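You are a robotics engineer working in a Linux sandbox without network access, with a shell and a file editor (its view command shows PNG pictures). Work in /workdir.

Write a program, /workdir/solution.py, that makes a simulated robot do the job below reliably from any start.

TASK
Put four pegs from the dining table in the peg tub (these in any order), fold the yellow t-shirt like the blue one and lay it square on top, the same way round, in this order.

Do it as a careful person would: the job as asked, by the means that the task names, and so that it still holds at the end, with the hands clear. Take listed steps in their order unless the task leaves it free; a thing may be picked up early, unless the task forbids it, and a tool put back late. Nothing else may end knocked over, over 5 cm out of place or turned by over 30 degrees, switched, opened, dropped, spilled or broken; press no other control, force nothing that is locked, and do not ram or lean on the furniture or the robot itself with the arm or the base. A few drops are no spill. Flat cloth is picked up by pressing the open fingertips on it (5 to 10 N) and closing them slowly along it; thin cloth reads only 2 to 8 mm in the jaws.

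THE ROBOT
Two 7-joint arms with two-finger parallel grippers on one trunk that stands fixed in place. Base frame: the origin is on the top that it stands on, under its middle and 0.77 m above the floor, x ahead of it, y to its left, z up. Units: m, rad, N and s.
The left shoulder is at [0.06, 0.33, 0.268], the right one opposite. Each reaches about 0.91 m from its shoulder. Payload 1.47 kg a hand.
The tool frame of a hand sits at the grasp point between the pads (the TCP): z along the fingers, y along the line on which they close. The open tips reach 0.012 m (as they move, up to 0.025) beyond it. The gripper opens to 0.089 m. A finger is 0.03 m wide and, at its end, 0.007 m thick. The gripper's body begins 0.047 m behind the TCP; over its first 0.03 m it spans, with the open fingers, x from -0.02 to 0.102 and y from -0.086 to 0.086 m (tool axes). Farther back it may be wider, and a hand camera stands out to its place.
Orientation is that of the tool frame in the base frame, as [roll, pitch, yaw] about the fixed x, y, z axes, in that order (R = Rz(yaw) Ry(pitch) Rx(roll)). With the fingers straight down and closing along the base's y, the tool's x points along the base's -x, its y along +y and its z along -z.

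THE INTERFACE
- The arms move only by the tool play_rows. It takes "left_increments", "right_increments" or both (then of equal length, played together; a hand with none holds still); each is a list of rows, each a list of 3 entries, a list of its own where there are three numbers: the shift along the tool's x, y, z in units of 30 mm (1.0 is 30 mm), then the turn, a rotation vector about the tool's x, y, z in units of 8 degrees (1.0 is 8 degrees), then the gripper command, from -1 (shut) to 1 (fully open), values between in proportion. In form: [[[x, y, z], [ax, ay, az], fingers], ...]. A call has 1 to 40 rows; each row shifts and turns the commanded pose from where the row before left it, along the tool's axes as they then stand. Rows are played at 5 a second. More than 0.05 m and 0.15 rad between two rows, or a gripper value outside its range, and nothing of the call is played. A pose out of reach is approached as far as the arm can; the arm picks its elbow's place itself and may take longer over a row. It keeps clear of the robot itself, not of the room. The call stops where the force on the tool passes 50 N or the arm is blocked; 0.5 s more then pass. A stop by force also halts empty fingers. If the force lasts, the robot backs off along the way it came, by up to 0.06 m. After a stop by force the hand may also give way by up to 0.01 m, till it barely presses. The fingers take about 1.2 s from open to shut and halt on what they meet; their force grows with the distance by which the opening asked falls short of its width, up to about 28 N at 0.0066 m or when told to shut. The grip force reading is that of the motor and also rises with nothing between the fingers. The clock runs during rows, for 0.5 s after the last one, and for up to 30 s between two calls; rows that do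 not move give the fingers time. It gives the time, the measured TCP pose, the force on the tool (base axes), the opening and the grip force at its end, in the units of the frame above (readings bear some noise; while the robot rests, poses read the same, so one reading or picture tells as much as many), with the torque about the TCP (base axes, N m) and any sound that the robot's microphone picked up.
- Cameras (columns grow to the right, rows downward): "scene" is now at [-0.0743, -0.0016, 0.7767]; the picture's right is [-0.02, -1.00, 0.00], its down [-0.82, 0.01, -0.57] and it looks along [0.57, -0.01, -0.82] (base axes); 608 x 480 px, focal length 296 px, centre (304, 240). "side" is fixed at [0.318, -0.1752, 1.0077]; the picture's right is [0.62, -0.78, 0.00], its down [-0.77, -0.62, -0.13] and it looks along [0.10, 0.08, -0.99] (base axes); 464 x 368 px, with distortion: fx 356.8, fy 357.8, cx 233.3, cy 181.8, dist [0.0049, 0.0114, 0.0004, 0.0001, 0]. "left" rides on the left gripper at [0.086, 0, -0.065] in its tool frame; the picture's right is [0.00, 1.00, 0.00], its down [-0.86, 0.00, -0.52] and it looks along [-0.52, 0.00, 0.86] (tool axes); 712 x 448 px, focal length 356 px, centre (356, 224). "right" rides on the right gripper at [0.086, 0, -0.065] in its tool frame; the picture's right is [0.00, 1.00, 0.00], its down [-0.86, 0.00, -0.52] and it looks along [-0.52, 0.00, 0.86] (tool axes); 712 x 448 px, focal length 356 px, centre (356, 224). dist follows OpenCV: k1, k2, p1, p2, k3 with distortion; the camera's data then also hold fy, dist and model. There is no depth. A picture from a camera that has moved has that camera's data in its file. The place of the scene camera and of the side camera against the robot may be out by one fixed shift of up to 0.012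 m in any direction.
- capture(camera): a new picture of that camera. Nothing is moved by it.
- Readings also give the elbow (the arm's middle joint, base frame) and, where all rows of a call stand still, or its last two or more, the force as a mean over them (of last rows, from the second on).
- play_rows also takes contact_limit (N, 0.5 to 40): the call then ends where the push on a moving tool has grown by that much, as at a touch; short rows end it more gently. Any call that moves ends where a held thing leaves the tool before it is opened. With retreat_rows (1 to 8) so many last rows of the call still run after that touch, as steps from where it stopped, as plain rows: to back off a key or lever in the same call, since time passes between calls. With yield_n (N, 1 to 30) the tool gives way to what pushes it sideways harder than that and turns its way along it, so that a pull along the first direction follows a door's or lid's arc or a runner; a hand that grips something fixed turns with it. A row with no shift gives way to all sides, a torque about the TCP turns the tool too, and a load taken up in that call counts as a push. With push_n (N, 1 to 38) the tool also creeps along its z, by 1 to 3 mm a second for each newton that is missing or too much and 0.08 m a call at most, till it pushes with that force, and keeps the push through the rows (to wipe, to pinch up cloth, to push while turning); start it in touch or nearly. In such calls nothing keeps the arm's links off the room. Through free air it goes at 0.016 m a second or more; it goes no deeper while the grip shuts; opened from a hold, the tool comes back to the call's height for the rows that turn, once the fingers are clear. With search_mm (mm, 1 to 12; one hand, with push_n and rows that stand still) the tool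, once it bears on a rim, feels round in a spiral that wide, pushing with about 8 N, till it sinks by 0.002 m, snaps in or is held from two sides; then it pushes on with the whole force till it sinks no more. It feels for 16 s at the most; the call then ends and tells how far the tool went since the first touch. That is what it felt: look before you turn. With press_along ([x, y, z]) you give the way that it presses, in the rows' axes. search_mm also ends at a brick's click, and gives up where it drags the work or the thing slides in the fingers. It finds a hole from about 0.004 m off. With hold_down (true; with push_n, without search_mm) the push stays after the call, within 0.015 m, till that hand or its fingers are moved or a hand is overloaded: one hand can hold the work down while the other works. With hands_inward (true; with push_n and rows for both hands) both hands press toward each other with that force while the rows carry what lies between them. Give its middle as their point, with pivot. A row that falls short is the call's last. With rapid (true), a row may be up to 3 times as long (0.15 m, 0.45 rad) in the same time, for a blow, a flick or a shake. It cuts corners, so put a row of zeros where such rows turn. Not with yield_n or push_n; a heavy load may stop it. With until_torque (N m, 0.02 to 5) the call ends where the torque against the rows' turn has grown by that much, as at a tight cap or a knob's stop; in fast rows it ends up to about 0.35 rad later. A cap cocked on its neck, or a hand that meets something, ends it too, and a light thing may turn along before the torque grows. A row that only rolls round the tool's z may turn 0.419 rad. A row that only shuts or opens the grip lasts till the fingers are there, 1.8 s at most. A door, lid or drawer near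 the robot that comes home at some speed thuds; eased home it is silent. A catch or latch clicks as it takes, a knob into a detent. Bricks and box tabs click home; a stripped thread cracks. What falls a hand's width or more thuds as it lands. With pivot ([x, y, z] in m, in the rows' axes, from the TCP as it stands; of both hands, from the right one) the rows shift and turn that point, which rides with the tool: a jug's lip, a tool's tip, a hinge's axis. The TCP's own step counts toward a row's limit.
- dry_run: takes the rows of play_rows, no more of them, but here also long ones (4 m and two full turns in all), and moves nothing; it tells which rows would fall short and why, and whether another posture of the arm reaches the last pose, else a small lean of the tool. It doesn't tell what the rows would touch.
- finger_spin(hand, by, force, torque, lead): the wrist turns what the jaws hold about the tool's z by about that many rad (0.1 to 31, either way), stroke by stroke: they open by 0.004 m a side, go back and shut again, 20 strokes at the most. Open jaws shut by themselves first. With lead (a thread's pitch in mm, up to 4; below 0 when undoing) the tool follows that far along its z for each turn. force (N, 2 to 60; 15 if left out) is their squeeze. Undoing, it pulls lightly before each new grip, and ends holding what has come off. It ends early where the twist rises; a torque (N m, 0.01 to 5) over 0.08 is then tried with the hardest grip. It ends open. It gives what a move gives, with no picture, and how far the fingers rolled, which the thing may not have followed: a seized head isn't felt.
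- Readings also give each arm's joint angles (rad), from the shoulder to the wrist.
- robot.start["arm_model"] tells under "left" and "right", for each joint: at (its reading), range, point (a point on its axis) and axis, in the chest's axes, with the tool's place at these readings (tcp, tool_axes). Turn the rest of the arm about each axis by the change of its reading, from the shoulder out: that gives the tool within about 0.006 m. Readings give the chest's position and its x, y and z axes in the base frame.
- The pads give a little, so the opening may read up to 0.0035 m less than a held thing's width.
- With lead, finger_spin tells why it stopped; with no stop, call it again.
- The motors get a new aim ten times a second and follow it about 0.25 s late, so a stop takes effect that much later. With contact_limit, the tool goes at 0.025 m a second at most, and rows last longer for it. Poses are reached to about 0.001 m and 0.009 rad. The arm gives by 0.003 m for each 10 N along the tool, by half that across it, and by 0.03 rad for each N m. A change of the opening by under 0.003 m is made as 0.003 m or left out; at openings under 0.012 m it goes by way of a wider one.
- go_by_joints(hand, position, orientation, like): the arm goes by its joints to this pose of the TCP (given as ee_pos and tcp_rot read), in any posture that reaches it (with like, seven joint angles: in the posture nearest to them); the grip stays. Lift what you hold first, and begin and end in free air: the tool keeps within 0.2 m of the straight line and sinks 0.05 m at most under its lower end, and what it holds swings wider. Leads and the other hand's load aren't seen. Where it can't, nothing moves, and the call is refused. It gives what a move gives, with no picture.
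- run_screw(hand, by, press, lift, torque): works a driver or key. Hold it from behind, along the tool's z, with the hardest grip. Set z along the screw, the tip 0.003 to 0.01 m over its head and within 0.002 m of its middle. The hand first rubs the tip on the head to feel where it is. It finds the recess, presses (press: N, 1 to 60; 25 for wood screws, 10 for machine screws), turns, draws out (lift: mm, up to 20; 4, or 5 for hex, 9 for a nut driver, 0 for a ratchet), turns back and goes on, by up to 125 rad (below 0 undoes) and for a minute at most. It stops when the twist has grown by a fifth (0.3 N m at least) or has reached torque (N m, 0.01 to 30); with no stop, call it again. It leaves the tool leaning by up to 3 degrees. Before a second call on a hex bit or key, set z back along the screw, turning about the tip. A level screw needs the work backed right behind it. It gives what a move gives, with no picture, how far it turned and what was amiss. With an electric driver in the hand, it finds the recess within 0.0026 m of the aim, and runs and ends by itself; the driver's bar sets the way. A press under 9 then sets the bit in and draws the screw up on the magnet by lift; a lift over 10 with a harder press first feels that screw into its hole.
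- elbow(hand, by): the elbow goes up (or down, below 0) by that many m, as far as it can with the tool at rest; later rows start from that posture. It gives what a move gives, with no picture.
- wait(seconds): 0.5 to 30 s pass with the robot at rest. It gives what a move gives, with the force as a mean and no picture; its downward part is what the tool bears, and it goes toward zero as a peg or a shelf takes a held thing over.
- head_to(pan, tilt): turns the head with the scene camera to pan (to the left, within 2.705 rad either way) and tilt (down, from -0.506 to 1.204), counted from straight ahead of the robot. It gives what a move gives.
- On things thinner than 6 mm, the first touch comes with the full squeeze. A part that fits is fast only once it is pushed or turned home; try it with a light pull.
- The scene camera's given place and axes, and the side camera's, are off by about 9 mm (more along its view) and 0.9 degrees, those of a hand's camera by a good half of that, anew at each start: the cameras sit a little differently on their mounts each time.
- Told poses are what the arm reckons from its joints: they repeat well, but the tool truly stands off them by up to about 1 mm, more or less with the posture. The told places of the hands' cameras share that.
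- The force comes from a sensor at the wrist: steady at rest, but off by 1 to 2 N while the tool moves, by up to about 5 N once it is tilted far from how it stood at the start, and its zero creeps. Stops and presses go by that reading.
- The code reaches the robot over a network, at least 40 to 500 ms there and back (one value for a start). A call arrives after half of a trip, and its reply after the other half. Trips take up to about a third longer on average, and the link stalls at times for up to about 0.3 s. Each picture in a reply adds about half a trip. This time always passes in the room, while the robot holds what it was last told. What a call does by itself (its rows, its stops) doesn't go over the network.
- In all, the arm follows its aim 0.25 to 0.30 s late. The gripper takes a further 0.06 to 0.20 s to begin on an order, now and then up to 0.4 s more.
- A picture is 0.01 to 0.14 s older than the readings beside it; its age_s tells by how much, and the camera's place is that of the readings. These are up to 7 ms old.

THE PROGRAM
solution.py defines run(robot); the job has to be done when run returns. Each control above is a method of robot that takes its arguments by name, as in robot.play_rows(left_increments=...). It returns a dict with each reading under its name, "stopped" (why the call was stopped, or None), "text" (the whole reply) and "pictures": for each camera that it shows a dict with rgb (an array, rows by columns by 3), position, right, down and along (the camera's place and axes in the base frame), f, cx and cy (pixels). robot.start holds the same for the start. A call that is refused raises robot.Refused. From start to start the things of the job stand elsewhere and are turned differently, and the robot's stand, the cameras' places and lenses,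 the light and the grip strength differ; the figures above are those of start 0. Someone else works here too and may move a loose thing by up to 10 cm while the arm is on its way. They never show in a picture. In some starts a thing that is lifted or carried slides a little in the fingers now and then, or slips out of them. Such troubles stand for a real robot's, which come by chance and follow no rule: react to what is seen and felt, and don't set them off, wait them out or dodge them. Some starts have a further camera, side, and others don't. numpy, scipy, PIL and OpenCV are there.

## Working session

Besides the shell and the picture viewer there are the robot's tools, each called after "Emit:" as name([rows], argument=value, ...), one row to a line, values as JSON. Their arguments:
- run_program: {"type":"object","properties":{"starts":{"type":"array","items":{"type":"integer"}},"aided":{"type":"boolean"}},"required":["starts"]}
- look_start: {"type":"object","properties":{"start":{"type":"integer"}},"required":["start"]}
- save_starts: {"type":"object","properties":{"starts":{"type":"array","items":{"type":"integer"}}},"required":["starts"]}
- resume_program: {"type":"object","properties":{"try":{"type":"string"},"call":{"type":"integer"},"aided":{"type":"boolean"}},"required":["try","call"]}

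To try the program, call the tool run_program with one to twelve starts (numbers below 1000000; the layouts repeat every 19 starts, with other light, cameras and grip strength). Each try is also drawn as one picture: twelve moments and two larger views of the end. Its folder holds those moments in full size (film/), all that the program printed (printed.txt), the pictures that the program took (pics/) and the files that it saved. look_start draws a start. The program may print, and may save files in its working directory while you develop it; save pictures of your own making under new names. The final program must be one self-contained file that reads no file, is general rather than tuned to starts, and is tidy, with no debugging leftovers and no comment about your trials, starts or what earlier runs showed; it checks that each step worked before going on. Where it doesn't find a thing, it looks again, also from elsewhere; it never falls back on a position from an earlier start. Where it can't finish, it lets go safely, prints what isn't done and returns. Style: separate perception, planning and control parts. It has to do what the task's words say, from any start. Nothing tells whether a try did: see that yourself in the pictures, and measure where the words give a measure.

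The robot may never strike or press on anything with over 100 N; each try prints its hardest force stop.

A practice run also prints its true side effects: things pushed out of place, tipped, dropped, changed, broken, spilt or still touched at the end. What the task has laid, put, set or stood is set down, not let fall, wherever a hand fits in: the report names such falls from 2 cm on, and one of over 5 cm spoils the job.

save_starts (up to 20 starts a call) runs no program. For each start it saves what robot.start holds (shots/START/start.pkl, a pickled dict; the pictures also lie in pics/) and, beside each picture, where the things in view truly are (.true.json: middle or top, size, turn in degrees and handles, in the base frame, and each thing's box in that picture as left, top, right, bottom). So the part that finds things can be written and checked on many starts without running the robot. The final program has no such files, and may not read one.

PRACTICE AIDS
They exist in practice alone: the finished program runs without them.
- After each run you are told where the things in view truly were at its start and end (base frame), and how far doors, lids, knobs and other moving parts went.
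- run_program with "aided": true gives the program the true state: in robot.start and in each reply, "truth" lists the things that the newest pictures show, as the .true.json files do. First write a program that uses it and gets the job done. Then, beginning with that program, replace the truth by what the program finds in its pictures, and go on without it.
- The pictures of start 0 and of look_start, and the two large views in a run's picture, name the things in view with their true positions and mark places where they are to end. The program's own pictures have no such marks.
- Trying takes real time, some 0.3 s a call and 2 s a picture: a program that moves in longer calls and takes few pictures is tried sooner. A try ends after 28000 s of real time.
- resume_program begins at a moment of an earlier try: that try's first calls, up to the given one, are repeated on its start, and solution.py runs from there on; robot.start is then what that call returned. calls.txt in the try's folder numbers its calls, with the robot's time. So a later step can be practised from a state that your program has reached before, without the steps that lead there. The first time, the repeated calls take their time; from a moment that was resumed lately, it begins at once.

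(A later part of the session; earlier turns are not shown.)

```bash
cd /workdir && wc -l src/* && cat work/var.py && cat src/a_head.py src/d_plan.py
```

```text
  104 src/a_head.py
  141 src/b_see.py
  176 src/c_see.py
  275 src/d_plan.py
  139 src/e_control.py
  268 src/f_job.py
 1103 total
{0:'PULL=0',
 2:'STROKE_PUSH=2',
 3:'PACKET_BITE=0.024; SPREAD=0.006',
 6:'PACKET_BITE=0.024; STROKE_PUSH=2; SPREAD=0.0',
 7:'PULL=0.005; LAND=0.014',
 9:'EXTRA=2; SPREAD=0.006',
 10:'STROKE_DZ=-0.004; LAND=0.014',
 11:'PACKET_BITE=0.018; STROKE_PUSH=1.5',
 12:'PACKET_BITE=0.028; PULL=0.004; STROKE_PUSH=3; SHOULDER_BITE=0.03; LAND=0.01',
 13:'PACKET_BITE=0.024; EXTRA=1.5; SHOULDER_BITE=0.044',
 16:'PACKET_BITE=0.045; STROKE_PUSH=2',
 17:'PACKET_BITE=0.028; STROKE_DZ=0.003',
}
"""Puts four pegs in their tub, folds the yellow t-shirt and lays it on the blue one.

Parts: geometry, perception (pictures to places and sizes), planning (places to hand
paths), control (paths to robot calls) and the job, which checks every step.
Lengths are in metres and angles in radians, in the base frame; the table is at z = 0.
"""
from dataclasses import dataclass, replace
from itertools import chain

import cv2
import numpy as np
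from scipy.ndimage import gaussian_filter1d
from scipy.optimize import least_squares
from scipy.spatial import cKDTree
from scipy.spatial.transform import Rotation

HANDS = ("left", "right")
SIDE = {"left": 1, "right": -1}
DEG = np.pi / 180
X, Y, Z = np.eye(3)

PEG_COUNT = 4
PEG_SIZE = (0.072, 0.020, 0.016)
TUB_SIZE = (0.130, 0.110, 0.055)
TUB_FLOOR = 0.004
TUB_CORNER = 0.014
FOLDED_THICKNESS = 0.021
FLAT_EDGE_Z = 0.002

FULL_GAP = 0.0887
FINGER_WIDTH = 0.030
CAMERA_ON_TOOL = np.array([0.086, 0.0, -0.065])
CAMERA_PITCH = 31 * DEG
SHOULDER = {hand: np.array([0.06, 0.33 * SIDE[hand], 0.268]) for hand in HANDS}
WRIST_LENGTH = 0.28
WRIST_REACH = (0.23, 0.708)


class Trouble(Exception):
    """A step cannot be finished."""


# ---------------------------------------------------------------- geometry

def heading(angle):
    return np.array([np.cos(angle), np.sin(angle), 0.0])


def bearing(vector):
    return float(np.arctan2(vector[1], vector[0]))


def wrap(angle, period=2 * np.pi):
    return (angle + period / 2) % period - period / 2


def at_height(point, z):
    return np.array([point[0], point[1], z], float)


def distance(a, b):
    """Distance as seen from above."""
    return float(np.hypot(a[0] - b[0], a[1] - b[1]))


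@dataclass
class Box:
    """An upright box. Its length lies along `angle`; for garments that is toward the collar."""
    centre: np.ndarray
    angle: float
    length: float = 0.0
    width: float = 0.0
    height: float = 0.0

    @property
    def along(self):
        return heading(self.angle)

    @property
    def across(self):
        return heading(self.angle + np.pi / 2)

    def point(self, along, across, z=0.0):
        return at_height(self.centre, z) + along * self.along + across * self.across

    def local(self, points):
        offset = np.asarray(points)[..., :2] - self.centre[:2]
        return np.stack([offset @ self.along[:2], offset @ self.across[:2]], -1)

    def clearance(self, points):
        """Distance of points from the footprint, negative inside it."""
        over = np.abs(self.local(points)) - [self.length / 2, self.width / 2]
        return np.linalg.norm(np.maximum(over, 0), axis=-1) + np.minimum(over.max(-1), 0)

    def rim(self, z=0.0, radius=0.0):
        """Points round the footprint, its corners rounded by `radius`."""
        turn = np.arange(20) // 5 * np.pi / 2 + np.arange(20) % 5 * np.pi / 8
        corner = np.repeat([[1, 1], [-1, 1], [-1, -1], [1, -1]], 5, axis=0)
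        flat = (corner * [self.length / 2 - radius, self.width / 2 - radius]
                + radius * np.c_[np.cos(turn), np.sin(turn)])
        return np.array([self.point(a, b, z) for a, b in flat])


MAST = Box(np.zeros(2), 0.0, 0.11, 0.11, 0.8)


# ---------------------------------------------------------------- planning

TRAVEL_Z = 0.14
PEG_CARRY_Z = 0.09
PEG_GRASP_Z = 0.004
PEG_GAP = 0.040
FINGER_CLEAR = 0.004
HEM_BITE = 0.024
SLEEVE_BITE = 0.032
SHOULDER_BITE = 0.036
PACKET_BITE = 0.035
FOLD_ALLOWANCE = {"hem": 0.002, "sleeve": 0.026}
LEAST_HEM_X = 0.27
LAND = 0.008
SPREAD = 0.003
STROKE_PUSH = 0
STROKE_DZ = 0.0
PULL = 0.0
EXTRA = 0


def finger_reach(gap):
    """How far the fingertips stand beyond the TCP at this opening."""
    return 0.055 * np.sqrt(1 - ((gap - 0.0178) / 0.11) ** 2) - 0.030


def upright(camera, lean=0 * X):
    """Fingers down, the hand's camera toward the bearing `camera`, its top leaning by the vector `lean`."""
    return Rotation.from_rotvec(np.cross(Z, lean)) * Rotation.from_euler("xz", [np.pi, camera])


@dataclass
class Pose:
    """The point between the fingertips, the hand's turn and the opening asked for."""
    tip: np.ndarray
    rotation: Rotation
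    gap: float = FULL_GAP

    @property
    def tcp(self):
        return self.tip - finger_reach(self.gap) * self.rotation.apply(Z)

    def shifted(self, by, **changes):
        return replace(self, tip=self.tip + by, **changes)

    def at(self, z, **changes):
        return replace(self, tip=at_height(self.tip, z), **changes)

    def toward(self, goal, share):
        turn = (goal.rotation * self.rotation.inv()).as_rotvec()
        return Pose(self.tip + share * (goal.tip - self.tip), Rotation.from_rotvec(share * turn) * self.rotation,
                    self.gap + share * (goal.gap - self.gap))

    def hull(self):
        """Points on the outside of the fingers and of the gripper's body."""
        fingers = [(x, side * (self.gap / 2 + thickness), -up)
                   for up, thickness in ((0, 0.007), (0.025, 0.013), (0.05, 0.02))
                   for x in (-FINGER_WIDTH / 2, 0, FINGER_WIDTH / 2) for side in (1, -1)]
        body = [(x, y, -0.047 - finger_reach(self.gap))
                for x in (-0.02, 0.04, 0.102) for y in (-0.08, -0.04, 0, 0.04, 0.08)]
        return self.tip + self.rotation.apply(fingers + body)

    def room(self, obstacles):
        """The least distance from the hand to any of the boxes."""
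        points = self.hull()
        return min(np.maximum(box.clearance(points), points[:, 2] - box.height).min() for box in obstacles)


def shares(count):
    return np.arange(1, count + 1) / count


def viewpoint(camera, facing=0.0, pitch=CAMERA_PITCH):
    """The pose that puts a hand's camera at a place; by default it looks straight down."""
    rotation = upright(facing, -pitch * heading(facing))
    return Pose(np.asarray(camera) + rotation.apply(finger_reach(FULL_GAP) * Z - CAMERA_ON_TOOL), rotation)


def calibration_views(centre):
    centre = at_height(centre, 0)
    return [viewpoint(centre + 0.36 * Z - 0.13 * Y, -90 * DEG, 10 * DEG), viewpoint(centre + 0.46 * Z),
            viewpoint(centre + 0.36 * Z + 0.13 * Y, 90 * DEG, 10 * DEG)]


def search_views(hand):
    """Views over the far and the near part of one half of the table."""
    return [viewpoint((0.48, 0.22 * SIDE[hand], 0.46)), viewpoint((0.45, 0.20 * SIDE[hand], 0.42), pitch=0.0)]


def parking(hand):
    return Pose(np.array([0.32, 0.52 * SIDE[hand], 0.28]), upright(0.0))


def hand_for(point):
    return "left" if point[1] > 0 else "right"


def other(hand):
    return HANDS[hand == "left"]


def wrist(hand, pose):
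    """The wrist's place as seen from the shoulder."""
    return pose.tip - WRIST_LENGTH * pose.rotation.apply(Z) - SHOULDER[hand]


def within_reach(hand, pose):
    """The pose, leaned about its fingertips as far as the arm's reach needs."""
    for _ in range(3):
        span = np.linalg.norm(wrist(hand, pose))
        lean = heading(bearing(wrist(hand, pose))) * (np.clip(span, *WRIST_REACH) - span) / WRIST_LENGTH
        pose = replace(pose, rotation=Rotation.from_rotvec(np.cross(Z, lean)) * pose.rotation)
    return pose


def wrist_turn(hand, pose):
    """The bearing of the wrist from the shoulder, and the hand's turn against it."""
    azimuth = bearing(wrist(hand, pose))
    return azimuth, wrap(bearing(pose.rotation.apply(X)) - azimuth)


def posture(hand, pose):
    """Joint angles near which the arm reaches the pose with its elbow up."""
    azimuth, turn = wrist_turn(hand, pose)
    return [-SIDE[hand] * azimuth, -0.3, 0.0, 2.1, 0.0, 1.2, SIDE[hand] * turn]


def reaching(hand, tip, axis, gap):
    """The two poses that close square to `axis` and reach down to `tip`, the less twisted first."""
    poses = [within_reach(hand, Pose(tip, upright(axis + turn), gap)) for turn in (0, np.pi)]
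    poses = [pose.shifted((tip[2] - pose.hull()[:, 2].min()) * Z) for pose in poses]
    return sorted(poses, key=lambda pose: abs(wrist_turn(hand, pose)[1]))


def peg_grasps(hand, peg, obstacles):
    """Grasps across the peg, the best first."""
    options = [(pose, abs(offset) / 4 + (PEG_GAP - gap) / 4 + 0.004 * abs(wrist_turn(hand, pose)[1]))
               for offset in (0, 0.014, -0.014) for gap in (PEG_GAP, PEG_GAP - 0.01)
               for pose in reaching(hand, peg.point(offset, 0, PEG_GRASP_Z), peg.angle, gap)]
    options.sort(key=lambda option: option[1] - 2 * min(option[0].room(obstacles), 0.008))
    return [pose for pose, _ in options if abs(wrist_turn(hand, pose)[1]) < 150 * DEG]


def peg_place(hand, tub, number, overhang):
    """Pegs go in pairs side by side, each pair across the one below; `overhang` is the peg's offset in the jaws."""
    layer, slot = divmod(number, 2)
    axis = tub.angle + (layer + 1) * np.pi / 2
    spot = at_height(tub.centre, TUB_FLOOR + PEG_GRASP_Z) + (slot - 0.5) * 0.034 * heading(axis + np.pi / 2)
    pose = reaching(hand, spot, axis, 0.0)[0]
    return pose.shifted(-overhang * at_height(pose.rotation.apply(X), 0))


def turning_path(hand, start, goal):
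    """Waypoints from start to goal that turn the wrist the way round that its joint allows."""
    (azimuth, turn), (goal_azimuth, goal_turn) = wrist_turn(hand, start), wrist_turn(hand, goal)
    halfway = (azimuth + turn + goal_azimuth + goal_turn) / 2
    return [min(reaching(hand, (start.tip + goal.tip) / 2, halfway, start.gap),
                key=lambda pose: abs(wrap(bearing(pose.rotation.apply(X)) - halfway))), goal]


@dataclass
class Pinch:
    """A pinch at a cloth's edge: one finger rests on the cloth, the other sweeps the edge up to it."""
    edge: np.ndarray
    outward: np.ndarray
    bite: float
    camera: float
    lean: np.ndarray

    @property
    def hold(self):
        return self.edge - self.bite * self.outward

    @property
    def pose(self):
        gap = self.bite + FINGER_CLEAR
        return Pose(self.hold + gap / 2 * self.outward, upright(self.camera, self.lean), gap)


def arc(start, end, rise, count):
    """Poses over a half ellipse, `rise` times as high as a half circle."""
    radius = distance(start.tip, end.tip) / 2
    return [replace(start.toward(end, share),
                    tip=at_height(start.toward(end, (1 - np.cos(np.pi * share)) / 2).tip,
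                                  start.toward(end, share).tip[2] + rise * radius * np.sin(np.pi * share)))
            for share in shares(count)]


def release_stroke(end, stroke, gap, rotation):
    """Opens a little and strokes on, so that the pinched edge is laid flat."""
    opened = end.shifted(0.001 * Z, gap=gap)
    last = opened.shifted(stroke, rotation=rotation)
    return [opened, opened] + [opened.toward(last, share) for share in shares(6)]


@dataclass
class Fold:
    """By hand: where to pinch, the path while holding and the path that lets go."""
    pinches: dict
    carry: dict
    release: dict


def side_fold(shirt, side, line):
    """Folds hem corner and sleeve of one side inward over a line `line` from the shirt's middle."""
    body, outward = shirt.body, side * shirt.body.across
    hand = hand_for(outward)
    along, across = shirt.sleeve_tip(side)
    corners = {
        hand: (body.point(along + 0.008, across - side * 0.003, 0.004), SLEEVE_BITE, "sleeve", 5 * DEG),
        other(hand): (body.point(0.022 - body.length / 2, side * (body.width / 2 + 0.002), 0.004),
                      HEM_BITE, "hem", 30 * DEG),
    }
    fold = Fold({}, {}, {})
    for hand, (edge, bite, part, tilt) in corners.items():
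        pinch = fold.pinches[hand] = Pinch(edge, outward, bite, body.angle, 3 * DEG * outward)
        span = 2 * (side * body.local(pinch.hold)[1] - line) - 0.006 - FOLD_ALLOWANCE[part]
        end = Pose(at_height(pinch.hold - span * outward, 0.016), upright(body.angle, -tilt * outward), 0.0)
        fold.carry[hand] = arc(Pose(at_height(pinch.hold, 0.002), upright(body.angle), 0.0), end, 0.85, 14)
        fold.release[hand] = release_stroke(end, 0.005 * Z - 0.04 * outward, 0.014, end.rotation)
    return fold


def fold_room(shirt, side, obstacles):
    """How much room the hands have for pinching this side."""
    return min(pinch.pose.room(obstacles) for pinch in side_fold(shirt, side, 0.0).pinches.values())


def slide_presses(body, across):
    """Where two open hands press the shirt to slide it sideways."""
    far = hand_for(body.centre)
    return {hand: Pose(body.point(along * body.length, across, 0.012), upright(body.angle))
            for hand, along in ((far, 0.24), (other(far), -0.3))}


def half_fold(strip):
    """Draws the strip far enough from the robot, then lays its shoulders over on to its hem."""
    draw = max(LEAST_HEM_X - strip.point(-strip.length / 2, 0)[0], 0.0) * strip.along
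    fold = Fold({}, {}, {})
    for side in (1, -1):
        hand, splay = hand_for(side * strip.across), side * 6 * DEG * strip.across
        across, camera = side * min(strip.width / 2 - 0.012, 0.076), strip.angle + side * np.pi / 2
        pinch = fold.pinches[hand] = Pinch(strip.point(strip.length / 2 - 0.007, across, 0.010), strip.along,
                                           SHOULDER_BITE, camera, splay + 6 * DEG * strip.along)
        held = Pose(at_height(pinch.hold, 0.006), upright(camera, splay), 0.0)
        end = Pose(strip.point(SHOULDER_BITE + LAND - strip.length / 2, across + side * SPREAD, 0.022) + draw,
                   upright(camera, splay - 12 * DEG * strip.along), 0.0)
        steps = int(np.ceil(np.linalg.norm(draw) / 0.015))
        fold.carry[hand] = ([held.shifted(share * draw) for share in shares(steps)]
                            + arc(held.shifted(draw), end, 0.75, 20))
        fold.release[hand] = release_stroke(end, -0.05 * strip.along, 0.02, held.rotation)
    return fold


def free_spot(near, radius, obstacles):
    """The place nearest to `near` round which a circle of this radius is free, or most nearly so."""
    spots = at_height(near, 0) + np.array([(x, y, 0) for x in np.arange(-0.06, 0.061, 0.01)
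                                           for y in np.arange(-0.12, 0.121, 0.01)])
    room = np.min([box.clearance(spots) for box in obstacles], axis=0)
    return spots[np.argmax(np.minimum(room, radius) - 0.1 * np.linalg.norm(spots - at_height(near, 0), axis=1))]


def side_pinches(packet):
    """Pinches at the middle of both long sides of the folded shirt, whose collar points away from the robot."""
    return {hand_for(side * packet.across):
            Pinch(packet.point(0, side * (packet.width / 2 + 0.004), packet.height), side * packet.across,
                  PACKET_BITE + 0.004, packet.angle, side * 10 * DEG * packet.across) for side in (1, -1)}


def carried(pose, start, goal):
    """Where a pose ends that rides along with a box from start to goal."""
    return Pose(goal.point(*start.local(pose.tip), pose.tip[2]),
                Rotation.from_rotvec(wrap(goal.angle - start.angle) * Z) * pose.rotation, pose.gap)
```

```bash
cd /workdir && cat src/e_control.py
```

```text
# ---------------------------------------------------------------- control

LAST_STROKE = 0.014  # the fingers shut in one step from here, as a short last step may be left out


class Arms:
    """Turns poses and paths into robot calls; a move that fails raises Trouble."""

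    def __init__(self, robot):
        self.robot = robot
        self.state = robot.start
        self.asked = {hand: FULL_GAP if self.gap(hand) > 0.03 else 0.0 for hand in HANDS}

    def gap(self, hand):
        return self.state[f"{hand}_finger_gap"]

    def holds(self, hand):
        return self.asked[hand] == 0 and self.gap(hand) > 0.0008

    def pose(self, hand):
        rotation = Rotation.from_euler("xyz", self.state[f"{hand}_tcp_rot"])
        tip = self.state[f"{hand}_ee_pos"] + finger_reach(self.asked[hand]) * rotation.apply(Z)
        return Pose(tip, rotation, self.asked[hand])

    def rows(self, hand, path):
        rows = []
        for before, after in zip([self.pose(hand)] + path, path):
            back = before.rotation.inv()
            rows.append([(back.apply(after.tcp - before.tcp) / 0.03).tolist(),
                         ((back * after.rotation).as_rotvec() / (8 * DEG)).tolist(),
                         float(np.clip(2 * after.gap / FULL_GAP - 1, -1, 1))])
        return rows

    def stepped(self, paths, step):
        """The paths with poses put in between, so that no row of any hand is longer than `step`."""
        stepped = {hand: [self.pose(hand)] for hand in paths}
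        for goals in zip(*paths.values()):
            legs = [(stepped[hand][-1], within_reach(hand, goal)) for hand, goal in zip(paths, goals)]
            count = max(max(np.linalg.norm(goal.tip - start.tip) / step,
                            (goal.rotation * start.rotation.inv()).magnitude() / 0.14) for start, goal in legs)
            for hand, (start, goal) in zip(paths, legs):
                stepped[hand] += [start.toward(goal, share) for share in shares(int(count) + 1)]
        return {hand: path[1:] for hand, path in stepped.items()}

    def play(self, paths, step=0.035, **options):
        """Plays paths of equal length together and tells why they stopped early, if they did."""
        paths = self.stepped(paths, step)
        rows = {f"{hand}_increments": self.rows(hand, path) for hand, path in paths.items()}
        for first in range(0, max(map(len, rows.values())), 40):
            self.state = self.robot.play_rows(**{name: part[first:first + 40] for name, part in rows.items()},
                                              **options)
            if self.state["stopped"]:
                break
        self.asked.update({hand: path[-1].gap for hand, path in paths.items()})
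        return self.state["stopped"]

    def follow(self, paths, step=0.035, **options):
        stopped = self.play(paths, step, **options)
        if stopped:
            raise Trouble(stopped)
        for hand, path in paths.items():
            if distance(self.pose(hand).tip, path[-1].tip) > 0.02:
                raise Trouble(f"the {hand} hand fell short")

    def move(self, goals, step=0.035, **options):
        self.follow({hand: [goal] for hand, goal in goals.items()}, step, **options)

    def lower(self, goals, limit):
        """Moves to the goals or to a touch on the way; tells whether it touched."""
        return bool(self.play({hand: [goal] for hand, goal in goals.items()}, 0.005, contact_limit=limit))

    def rise(self, hands, z=TRAVEL_Z):
        low = {hand: self.pose(hand).at(z) for hand in hands if self.pose(hand).tip[2] < z - 0.01}
        if low:
            self.play({hand: [goal] for hand, goal in low.items()})

    def travel(self, hand, goal):
        """Takes an empty hand through the air to a pose, with the elbow up."""
        self.rise([hand])
        here, goal = self.pose(hand), within_reach(hand, goal)
        if abs(here.gap - goal.gap) > 0.003:
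            self.move({hand: replace(here, gap=goal.gap)})
        if np.linalg.norm(here.tip - goal.tip) < 0.01 and (here.rotation * goal.rotation.inv()).magnitude() < 0.05:
            return
        try:
            self.state = self.robot.go_by_joints(hand=hand, position=goal.tcp.tolist(), like=posture(hand, goal),
                                                 orientation=goal.rotation.as_euler("xyz").tolist())
        except self.robot.Refused as refusal:
            raise Trouble(str(refusal)) from None
        if self.state["stopped"]:
            raise Trouble(self.state["stopped"])

    def park(self, hands=HANDS):
        self.rise(hands)
        for hand in hands:
            self.travel(hand, parking(hand))

    def approach(self, goals):
        """Brings hands to their goals from above."""
        self.park([hand for hand in HANDS if hand not in goals or len(goals) > 1])
        for hand, goal in goals.items():
            self.travel(hand, goal.at(TRAVEL_Z))
        self.follow({hand: [goal.shifted(0.04 * Z), goal.shifted(0.006 * Z)] for hand, goal in goals.items()})

    def press(self, hands, force, rows=4):
        self.follow({hand: [self.pose(hand)] * rows for hand in hands}, push_n=force)

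    def pinch(self, pinches, force=6):
        """Presses the open fingertips on the cloth and closes them along it, the inner finger at rest."""
        self.approach({hand: pinch.pose for hand, pinch in pinches.items()})
        self.press(pinches, force)
        paths = {}
        for hand, pinch in pinches.items():
            opened = self.pose(hand)
            shut = opened.shifted(-opened.gap / 2 * pinch.outward, gap=0.0)
            paths[hand] = [opened.toward(shut, share * (1 - LAST_STROKE / opened.gap))
                           for share in shares(3)] + [shut] * 3
        self.follow(paths, push_n=force)
        if not all(map(self.holds, pinches)):
            raise Trouble("a pinch missed the cloth")

    def slide(self, presses, shift):
        """Presses open fingertips on the cloth and slides it over the table."""
        self.approach(presses)
        self.press(presses, 4, 6)
        self.move({hand: self.pose(hand).shifted(shift) for hand in presses}, 0.008, push_n=4)
        self.rise(presses)

    def let_go(self):
        """Sets down what the hands hold, opens them a little and lifts them clear."""
        holding = [hand for hand in HANDS if self.holds(hand)]
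        if holding:
            self.lower({hand: self.pose(hand).at(min(self.pose(hand).tip[2], 0.008)) for hand in holding}, 4)
        shut = [hand for hand in HANDS if self.asked[hand] == 0]
        if shut:
            self.play({hand: [replace(self.pose(hand), gap=max(self.gap(hand) + 0.01, 0.025))] * 3 for hand in shut})
        self.rise(HANDS)
```

```bash
cd /workdir && cat src/f_job.py
```

```text
# ---------------------------------------------------------------- the job

class Job:
    """The steps of the job, each checked by eye and tried again where that can help."""

    def __init__(self, robot):
        self.robot = robot
        self.arms = Arms(robot)
        self.mounts = {}
        self.shirt = self.tub = self.pile = None
        self.stowed = 0

    def retry(self, step, *arguments, tries=3):
        for left in reversed(range(tries)):
            try:
                return step(*arguments)
            except Trouble:
                if not left:
                    raise
                self.arms.let_go()

    # ------------------------------------------------------------ looking

    def picture(self, camera):
        return View(camera, self.robot.capture(camera=camera)["pictures"][camera], self.mounts.get(camera))

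    def look_from(self, hand, pose):
        self.arms.park([other(hand)])
        self.arms.travel(hand, pose)
        return self.picture(hand)

    def look_down_on(self, point, height=0.44):
        camera = at_height(point, height)
        camera[0] = max(camera[0] - 0.02, 0.33)
        return self.look_from("left" if point[1] > -0.1 else "right", viewpoint(camera))

    def sweep(self, hands=HANDS):
        """Views of the table, one after the other for as long as they are asked for."""
        for hand in hands:
            for pose in search_views(hand):
                yield self.look_from(hand, pose)

    def locate(self, colour, z, name, first_views=()):
        """Roughly where the largest thing of a colour is."""
        for view in chain(first_views, self.sweep()):
            outline = find_outline(view, colour, z)
            if outline is not None:
                points = outline.points(z)
                return (points.min(0) + points.max(0)) / 2
        raise Trouble(f"the {name} was not found")

    def outline(self, view, colour, z, name):
        outline = find_outline(view, colour, z)
        if outline is None:
            raise Trouble(f"the {name} is not in view")
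        return outline

    def survey(self):
        """Calibrates the hand cameras on the spread shirt, and measures it, the pile and the tub."""
        self.arms.park()
        scene = [self.picture("scene")]
        centre = self.locate("yellow", FLAT_EDGE_Z, "yellow t-shirt", scene)
        views = [self.look_from(hand, pose) for hand in HANDS for pose in calibration_views(centre)]
        outlines = [self.outline(view, "yellow", FLAT_EDGE_Z, "yellow t-shirt") for view in views]
        self.mounts, misfit = calibrate(outlines)
        if misfit > 0.002:
            raise Trouble("the views of the yellow t-shirt disagree")
        self.shirt = find_shirt(outlines)
        above = self.look_down_on(self.locate("blue", 0.03, "blue t-shirt", scene))
        blue = [self.outline(above, "blue", 0.03, "blue t-shirt")]
        blue += filter(None, (find_outline(view, "blue", 0.03) for view in views + scene))
        self.pile = find_pile(blue[0], pile_height(blue))
        self.look_for_tub(self.locate("teal", TUB_SIZE[2] / 2, "peg tub", scene))

    def look_for_tub(self, near):
        for view in chain((self.look_down_on(near, height) for height in (0.42, 0.5)), self.sweep(HANDS[::-1])):
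            tub = find_tub(view)
            if tub is not None:
                self.tub = tub
                return
        raise Trouble("the peg tub was not found")

    def obstacles(self):
        return [self.tub, self.pile, MAST]

    # ------------------------------------------------------------ pegs

    def pegs_in(self, view):
        self.tub = find_tub(view) or self.tub
        return find_pegs(view, [self.tub, self.pile])

    def loose_pegs(self):
        """The pegs outside the tub; the far half of the table is searched while any is missing."""
        pegs = []
        near = hand_for(self.tub.centre)
        for hand in (near, other(near)):
            for view in self.sweep([hand]):
                pegs += self.pegs_in(view)
            pegs.sort(key=lambda peg: abs(peg.length - PEG_SIZE[0]))
            pegs = [peg for i, peg in enumerate(pegs)
                    if all(better.clearance(peg.centre) > 0.008 for better in pegs[:i])]
            if len(pegs) + self.stowed >= PEG_COUNT:
                break
        return pegs

    def hover_over_peg(self, hand, peg):
        """Follows the peg from above until it lies under the fingers; gives it and its grasp."""
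        others = []
        for _ in range(5):
            grasp = peg_grasps(hand, peg, self.obstacles() + others)[0]
            self.arms.travel(hand, grasp.at(TRAVEL_Z))
            self.arms.move({hand: grasp.at(PEG_CARRY_Z)})
            seen = sorted(self.pegs_in(self.picture(hand)), key=lambda found: distance(found.centre, peg.centre))
            if not seen:
                break
            peg, *others = seen
            aim = peg_grasps(hand, peg, self.obstacles() + others)[0]
            turn = (aim.rotation * grasp.rotation.inv()).magnitude()
            if distance(aim.tip, grasp.tip) < 0.02 and turn < 20 * DEG:
                return peg, aim
        raise Trouble("a peg is no longer where it was")

    def pick_peg(self, hand, peg):
        """Lifts the peg and tells how far its middle lies from the jaws' along the hand's x."""
        peg, grasp = self.hover_over_peg(hand, peg)
        self.arms.follow({hand: [grasp.at(PEG_CARRY_Z - 0.02), grasp.at(TUB_SIZE[2] + 0.005)]})
        if self.arms.lower({hand: grasp}, 5) and self.arms.pose(hand).tip[2] > grasp.tip[2] + 0.006:
            raise Trouble("the fingers met something above a peg")
        self.arms.move({hand: replace(self.arms.pose(hand), gap=0.0)})
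        self.arms.move({hand: self.arms.pose(hand).at(PEG_CARRY_Z)}, 0.02)
        if self.arms.gap(hand) < 0.008:
            raise Trouble("the fingers missed a peg")
        return (peg.centre - grasp.tip) @ at_height(grasp.rotation.apply(X), 0)

    def place_peg(self, hand, overhang):
        for _ in range(4):
            place = peg_place(hand, self.tub, self.stowed, overhang)
            self.arms.follow({hand: turning_path(hand, self.arms.pose(hand), place.at(PEG_CARRY_Z))}, 0.025)
            expected, seen = self.tub, find_tub(self.picture(hand))
            if seen is None:
                self.arms.move({hand: place.at(0.25)}, 0.025)
                seen = find_tub(self.picture(hand))
            if seen is None:
                raise Trouble("the peg tub is no longer where it was")
            self.tub = replace(seen, angle=expected.angle + wrap(seen.angle - expected.angle, np.pi))
            if distance(seen.centre, expected.centre) < 0.015:
                break
        place = peg_place(hand, self.tub, self.stowed, overhang)
        self.arms.move({hand: place.at(self.tub.height + 0.015)}, 0.02)
        self.arms.lower({hand: place.shifted(-0.004 * Z)}, 3)
        inside = self.arms.pose(hand).tip[2] < self.tub.height - 0.008
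        if not inside and self.arms.holds(hand):
            self.arms.rise([hand], PEG_CARRY_Z)
            raise Trouble("a peg met the tub's rim")
        self.arms.move({hand: self.arms.pose(hand).shifted(0.001 * Z, gap=self.arms.gap(hand) + 0.009)})
        self.arms.rise([hand])
        self.stowed += 1

    def stow_pegs(self):
        for _ in range(PEG_COUNT + 3):
            pegs = self.loose_pegs()
            if not pegs:
                return
            self.stowed = max(PEG_COUNT - len(pegs), 0)
            hand = hand_for(self.tub.centre)
            self.arms.park([other(hand)])
            try:
                for peg in pegs:
                    self.retry(self.place_peg, hand, self.pick_peg(hand, peg), tries=1)
            except Trouble:
                self.arms.let_go()
        raise Trouble("a peg is still on the table")

    # ------------------------------------------------------------ the shirt

    def shirt_outline(self, near):
        return self.outline(self.look_down_on(near, 0.46), "yellow", FLAT_EDGE_Z, "yellow t-shirt")

    def lay_over(self, fold):
        self.arms.pinch(fold.pinches)
        self.arms.follow(fold.carry, 0.045)
        self.arms.follow(fold.release)
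        self.arms.rise(HANDS)

    def fold_side(self, side, spread):
        self.shirt, _ = track_shirt(self.shirt, self.shirt_outline(self.shirt.body.centre), spread)
        room = fold_room(self.shirt, side, self.obstacles())
        if room < 0.003:
            self.arms.slide(slide_presses(self.shirt.body, -side * 0.02),
                            -side * (0.015 - room) * self.shirt.body.across)
            self.shirt, _ = track_shirt(self.shirt, self.shirt_outline(self.shirt.body.centre), spread)
        self.lay_over(side_fold(self.shirt, side, self.pile.width / 2 - 0.003))

    def measure(self, near, z):
        outline = self.shirt_outline(near.centre)
        return square_up(*outline.free_edge(z), near.angle)

    def fold_shirt(self):
        self.retry(self.fold_side, 1, (1, -1))
        self.retry(self.fold_side, -1, (-1,))
        self.strip = self.measure(self.shirt.body, 0.004)

    def fold_half(self):
        self.strip = self.measure(self.strip, 0.004)
        self.lay_over(half_fold(self.strip))
        self.packet = self.measure(replace(self.strip, angle=self.strip.angle + np.pi), 0.012)

    def turn_round(self):
        packet = self.packet
        spot = free_spot((0.42, packet.centre[1]), 0.17, self.obstacles())
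        turn = (self.pile.angle - packet.angle) % (2 * np.pi)
        start = Pose(at_height(packet.centre, 0.014), upright(packet.angle + np.pi / 2))
        self.arms.approach({"left": start})
        self.arms.press(["left"], 4, 6)
        here = self.arms.pose("left")
        there = replace(here, tip=at_height(spot, here.tip[2]))
        path = [there] + [replace(there, rotation=Rotation.from_rotvec(share * turn * Z) * there.rotation)
                          for share in shares(26)]
        self.arms.follow({"left": path}, 0.01, push_n=4)
        self.arms.rise(["left"])
        self.packet = self.measure(replace(packet, centre=spot, angle=self.pile.angle), 0.012)

    def stack(self):
        packet = replace(self.packet, height=0.014)
        self.pile = find_pile(self.outline(self.look_down_on(self.pile.centre), "blue", 0.03, "blue t-shirt"),
                              self.pile.height)
        pinches = side_pinches(packet)
        self.arms.pinch(pinches, 7)
        held = {hand: self.arms.pose(hand) for hand in HANDS}
        goals = {hand: carried(pose, packet, self.pile) for hand, pose in held.items()}
        top = self.pile.height
        self.arms.follow({hand: [held[hand].at(top + 0.07), goals[hand].at(top + 0.07)] for hand in HANDS}, 0.02)
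        self.arms.move({hand: goals[hand].at(top + 0.03) for hand in HANDS}, 0.012)
        self.arms.lower({hand: goals[hand].at(top + 0.002) for hand in HANDS}, 4)
        out = {hand: SIDE[hand] * self.pile.across for hand in HANDS}
        self.arms.follow({hand: [self.arms.pose(hand).shifted(PULL * out[hand])] + [self.arms.pose(hand).shifted((PULL + 0.01) * out[hand] + STROKE_DZ * Z, gap=0.02)] * 2 for hand in HANDS})
        self.arms.move({hand: self.arms.pose(hand).shifted(0.05 * out[hand]) for hand in HANDS}, 0.008, **(dict(push_n=STROKE_PUSH) if STROKE_PUSH else {}))
        self.arms.rise(HANDS, top + 0.12)
        if EXTRA:
            self.measure(self.pile, top + 0.012)
            for along in (0.06, -0.06):
                poses = {hand: Pose(self.pile.point(along, SIDE[hand] * 0.05, top + 0.02), upright(self.pile.angle, 14 * DEG * out[hand]), 0.0) for hand in HANDS}
                if along > 0: self.arms.approach(poses)
                else: self.arms.follow({hand: [poses[hand].shifted(0.04 * Z), poses[hand].shifted(0.006 * Z)] for hand in HANDS})
                self.arms.press(HANDS, EXTRA, 4)
                self.arms.move({hand: self.arms.pose(hand).shifted(0.045 * out[hand]) for hand in HANDS}, 0.008, push_n=EXTRA)
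                self.arms.rise(HANDS, top + 0.06)
            self.arms.rise(HANDS, top + 0.12)
        self.packet = self.measure(self.pile, top + 0.012)


STEPS = [(Job.survey, "looking the table over"), (Job.stow_pegs, "putting the pegs in the tub"),
         (Job.fold_shirt, "folding the yellow t-shirt"), (Job.fold_half, ""), (Job.turn_round, ""),
         (Job.stack, "laying it on the blue one")]


def run(robot):
    job = Job(robot)
    for number, (step, _) in enumerate(STEPS):
        try:
            step(job)
        except (Trouble, robot.Refused) as trouble:
            print(f"Not done: {', '.join(name for _, name in STEPS[number:])} ({trouble}).")
            job.arms.let_go()
            break
    job.arms.park()
```

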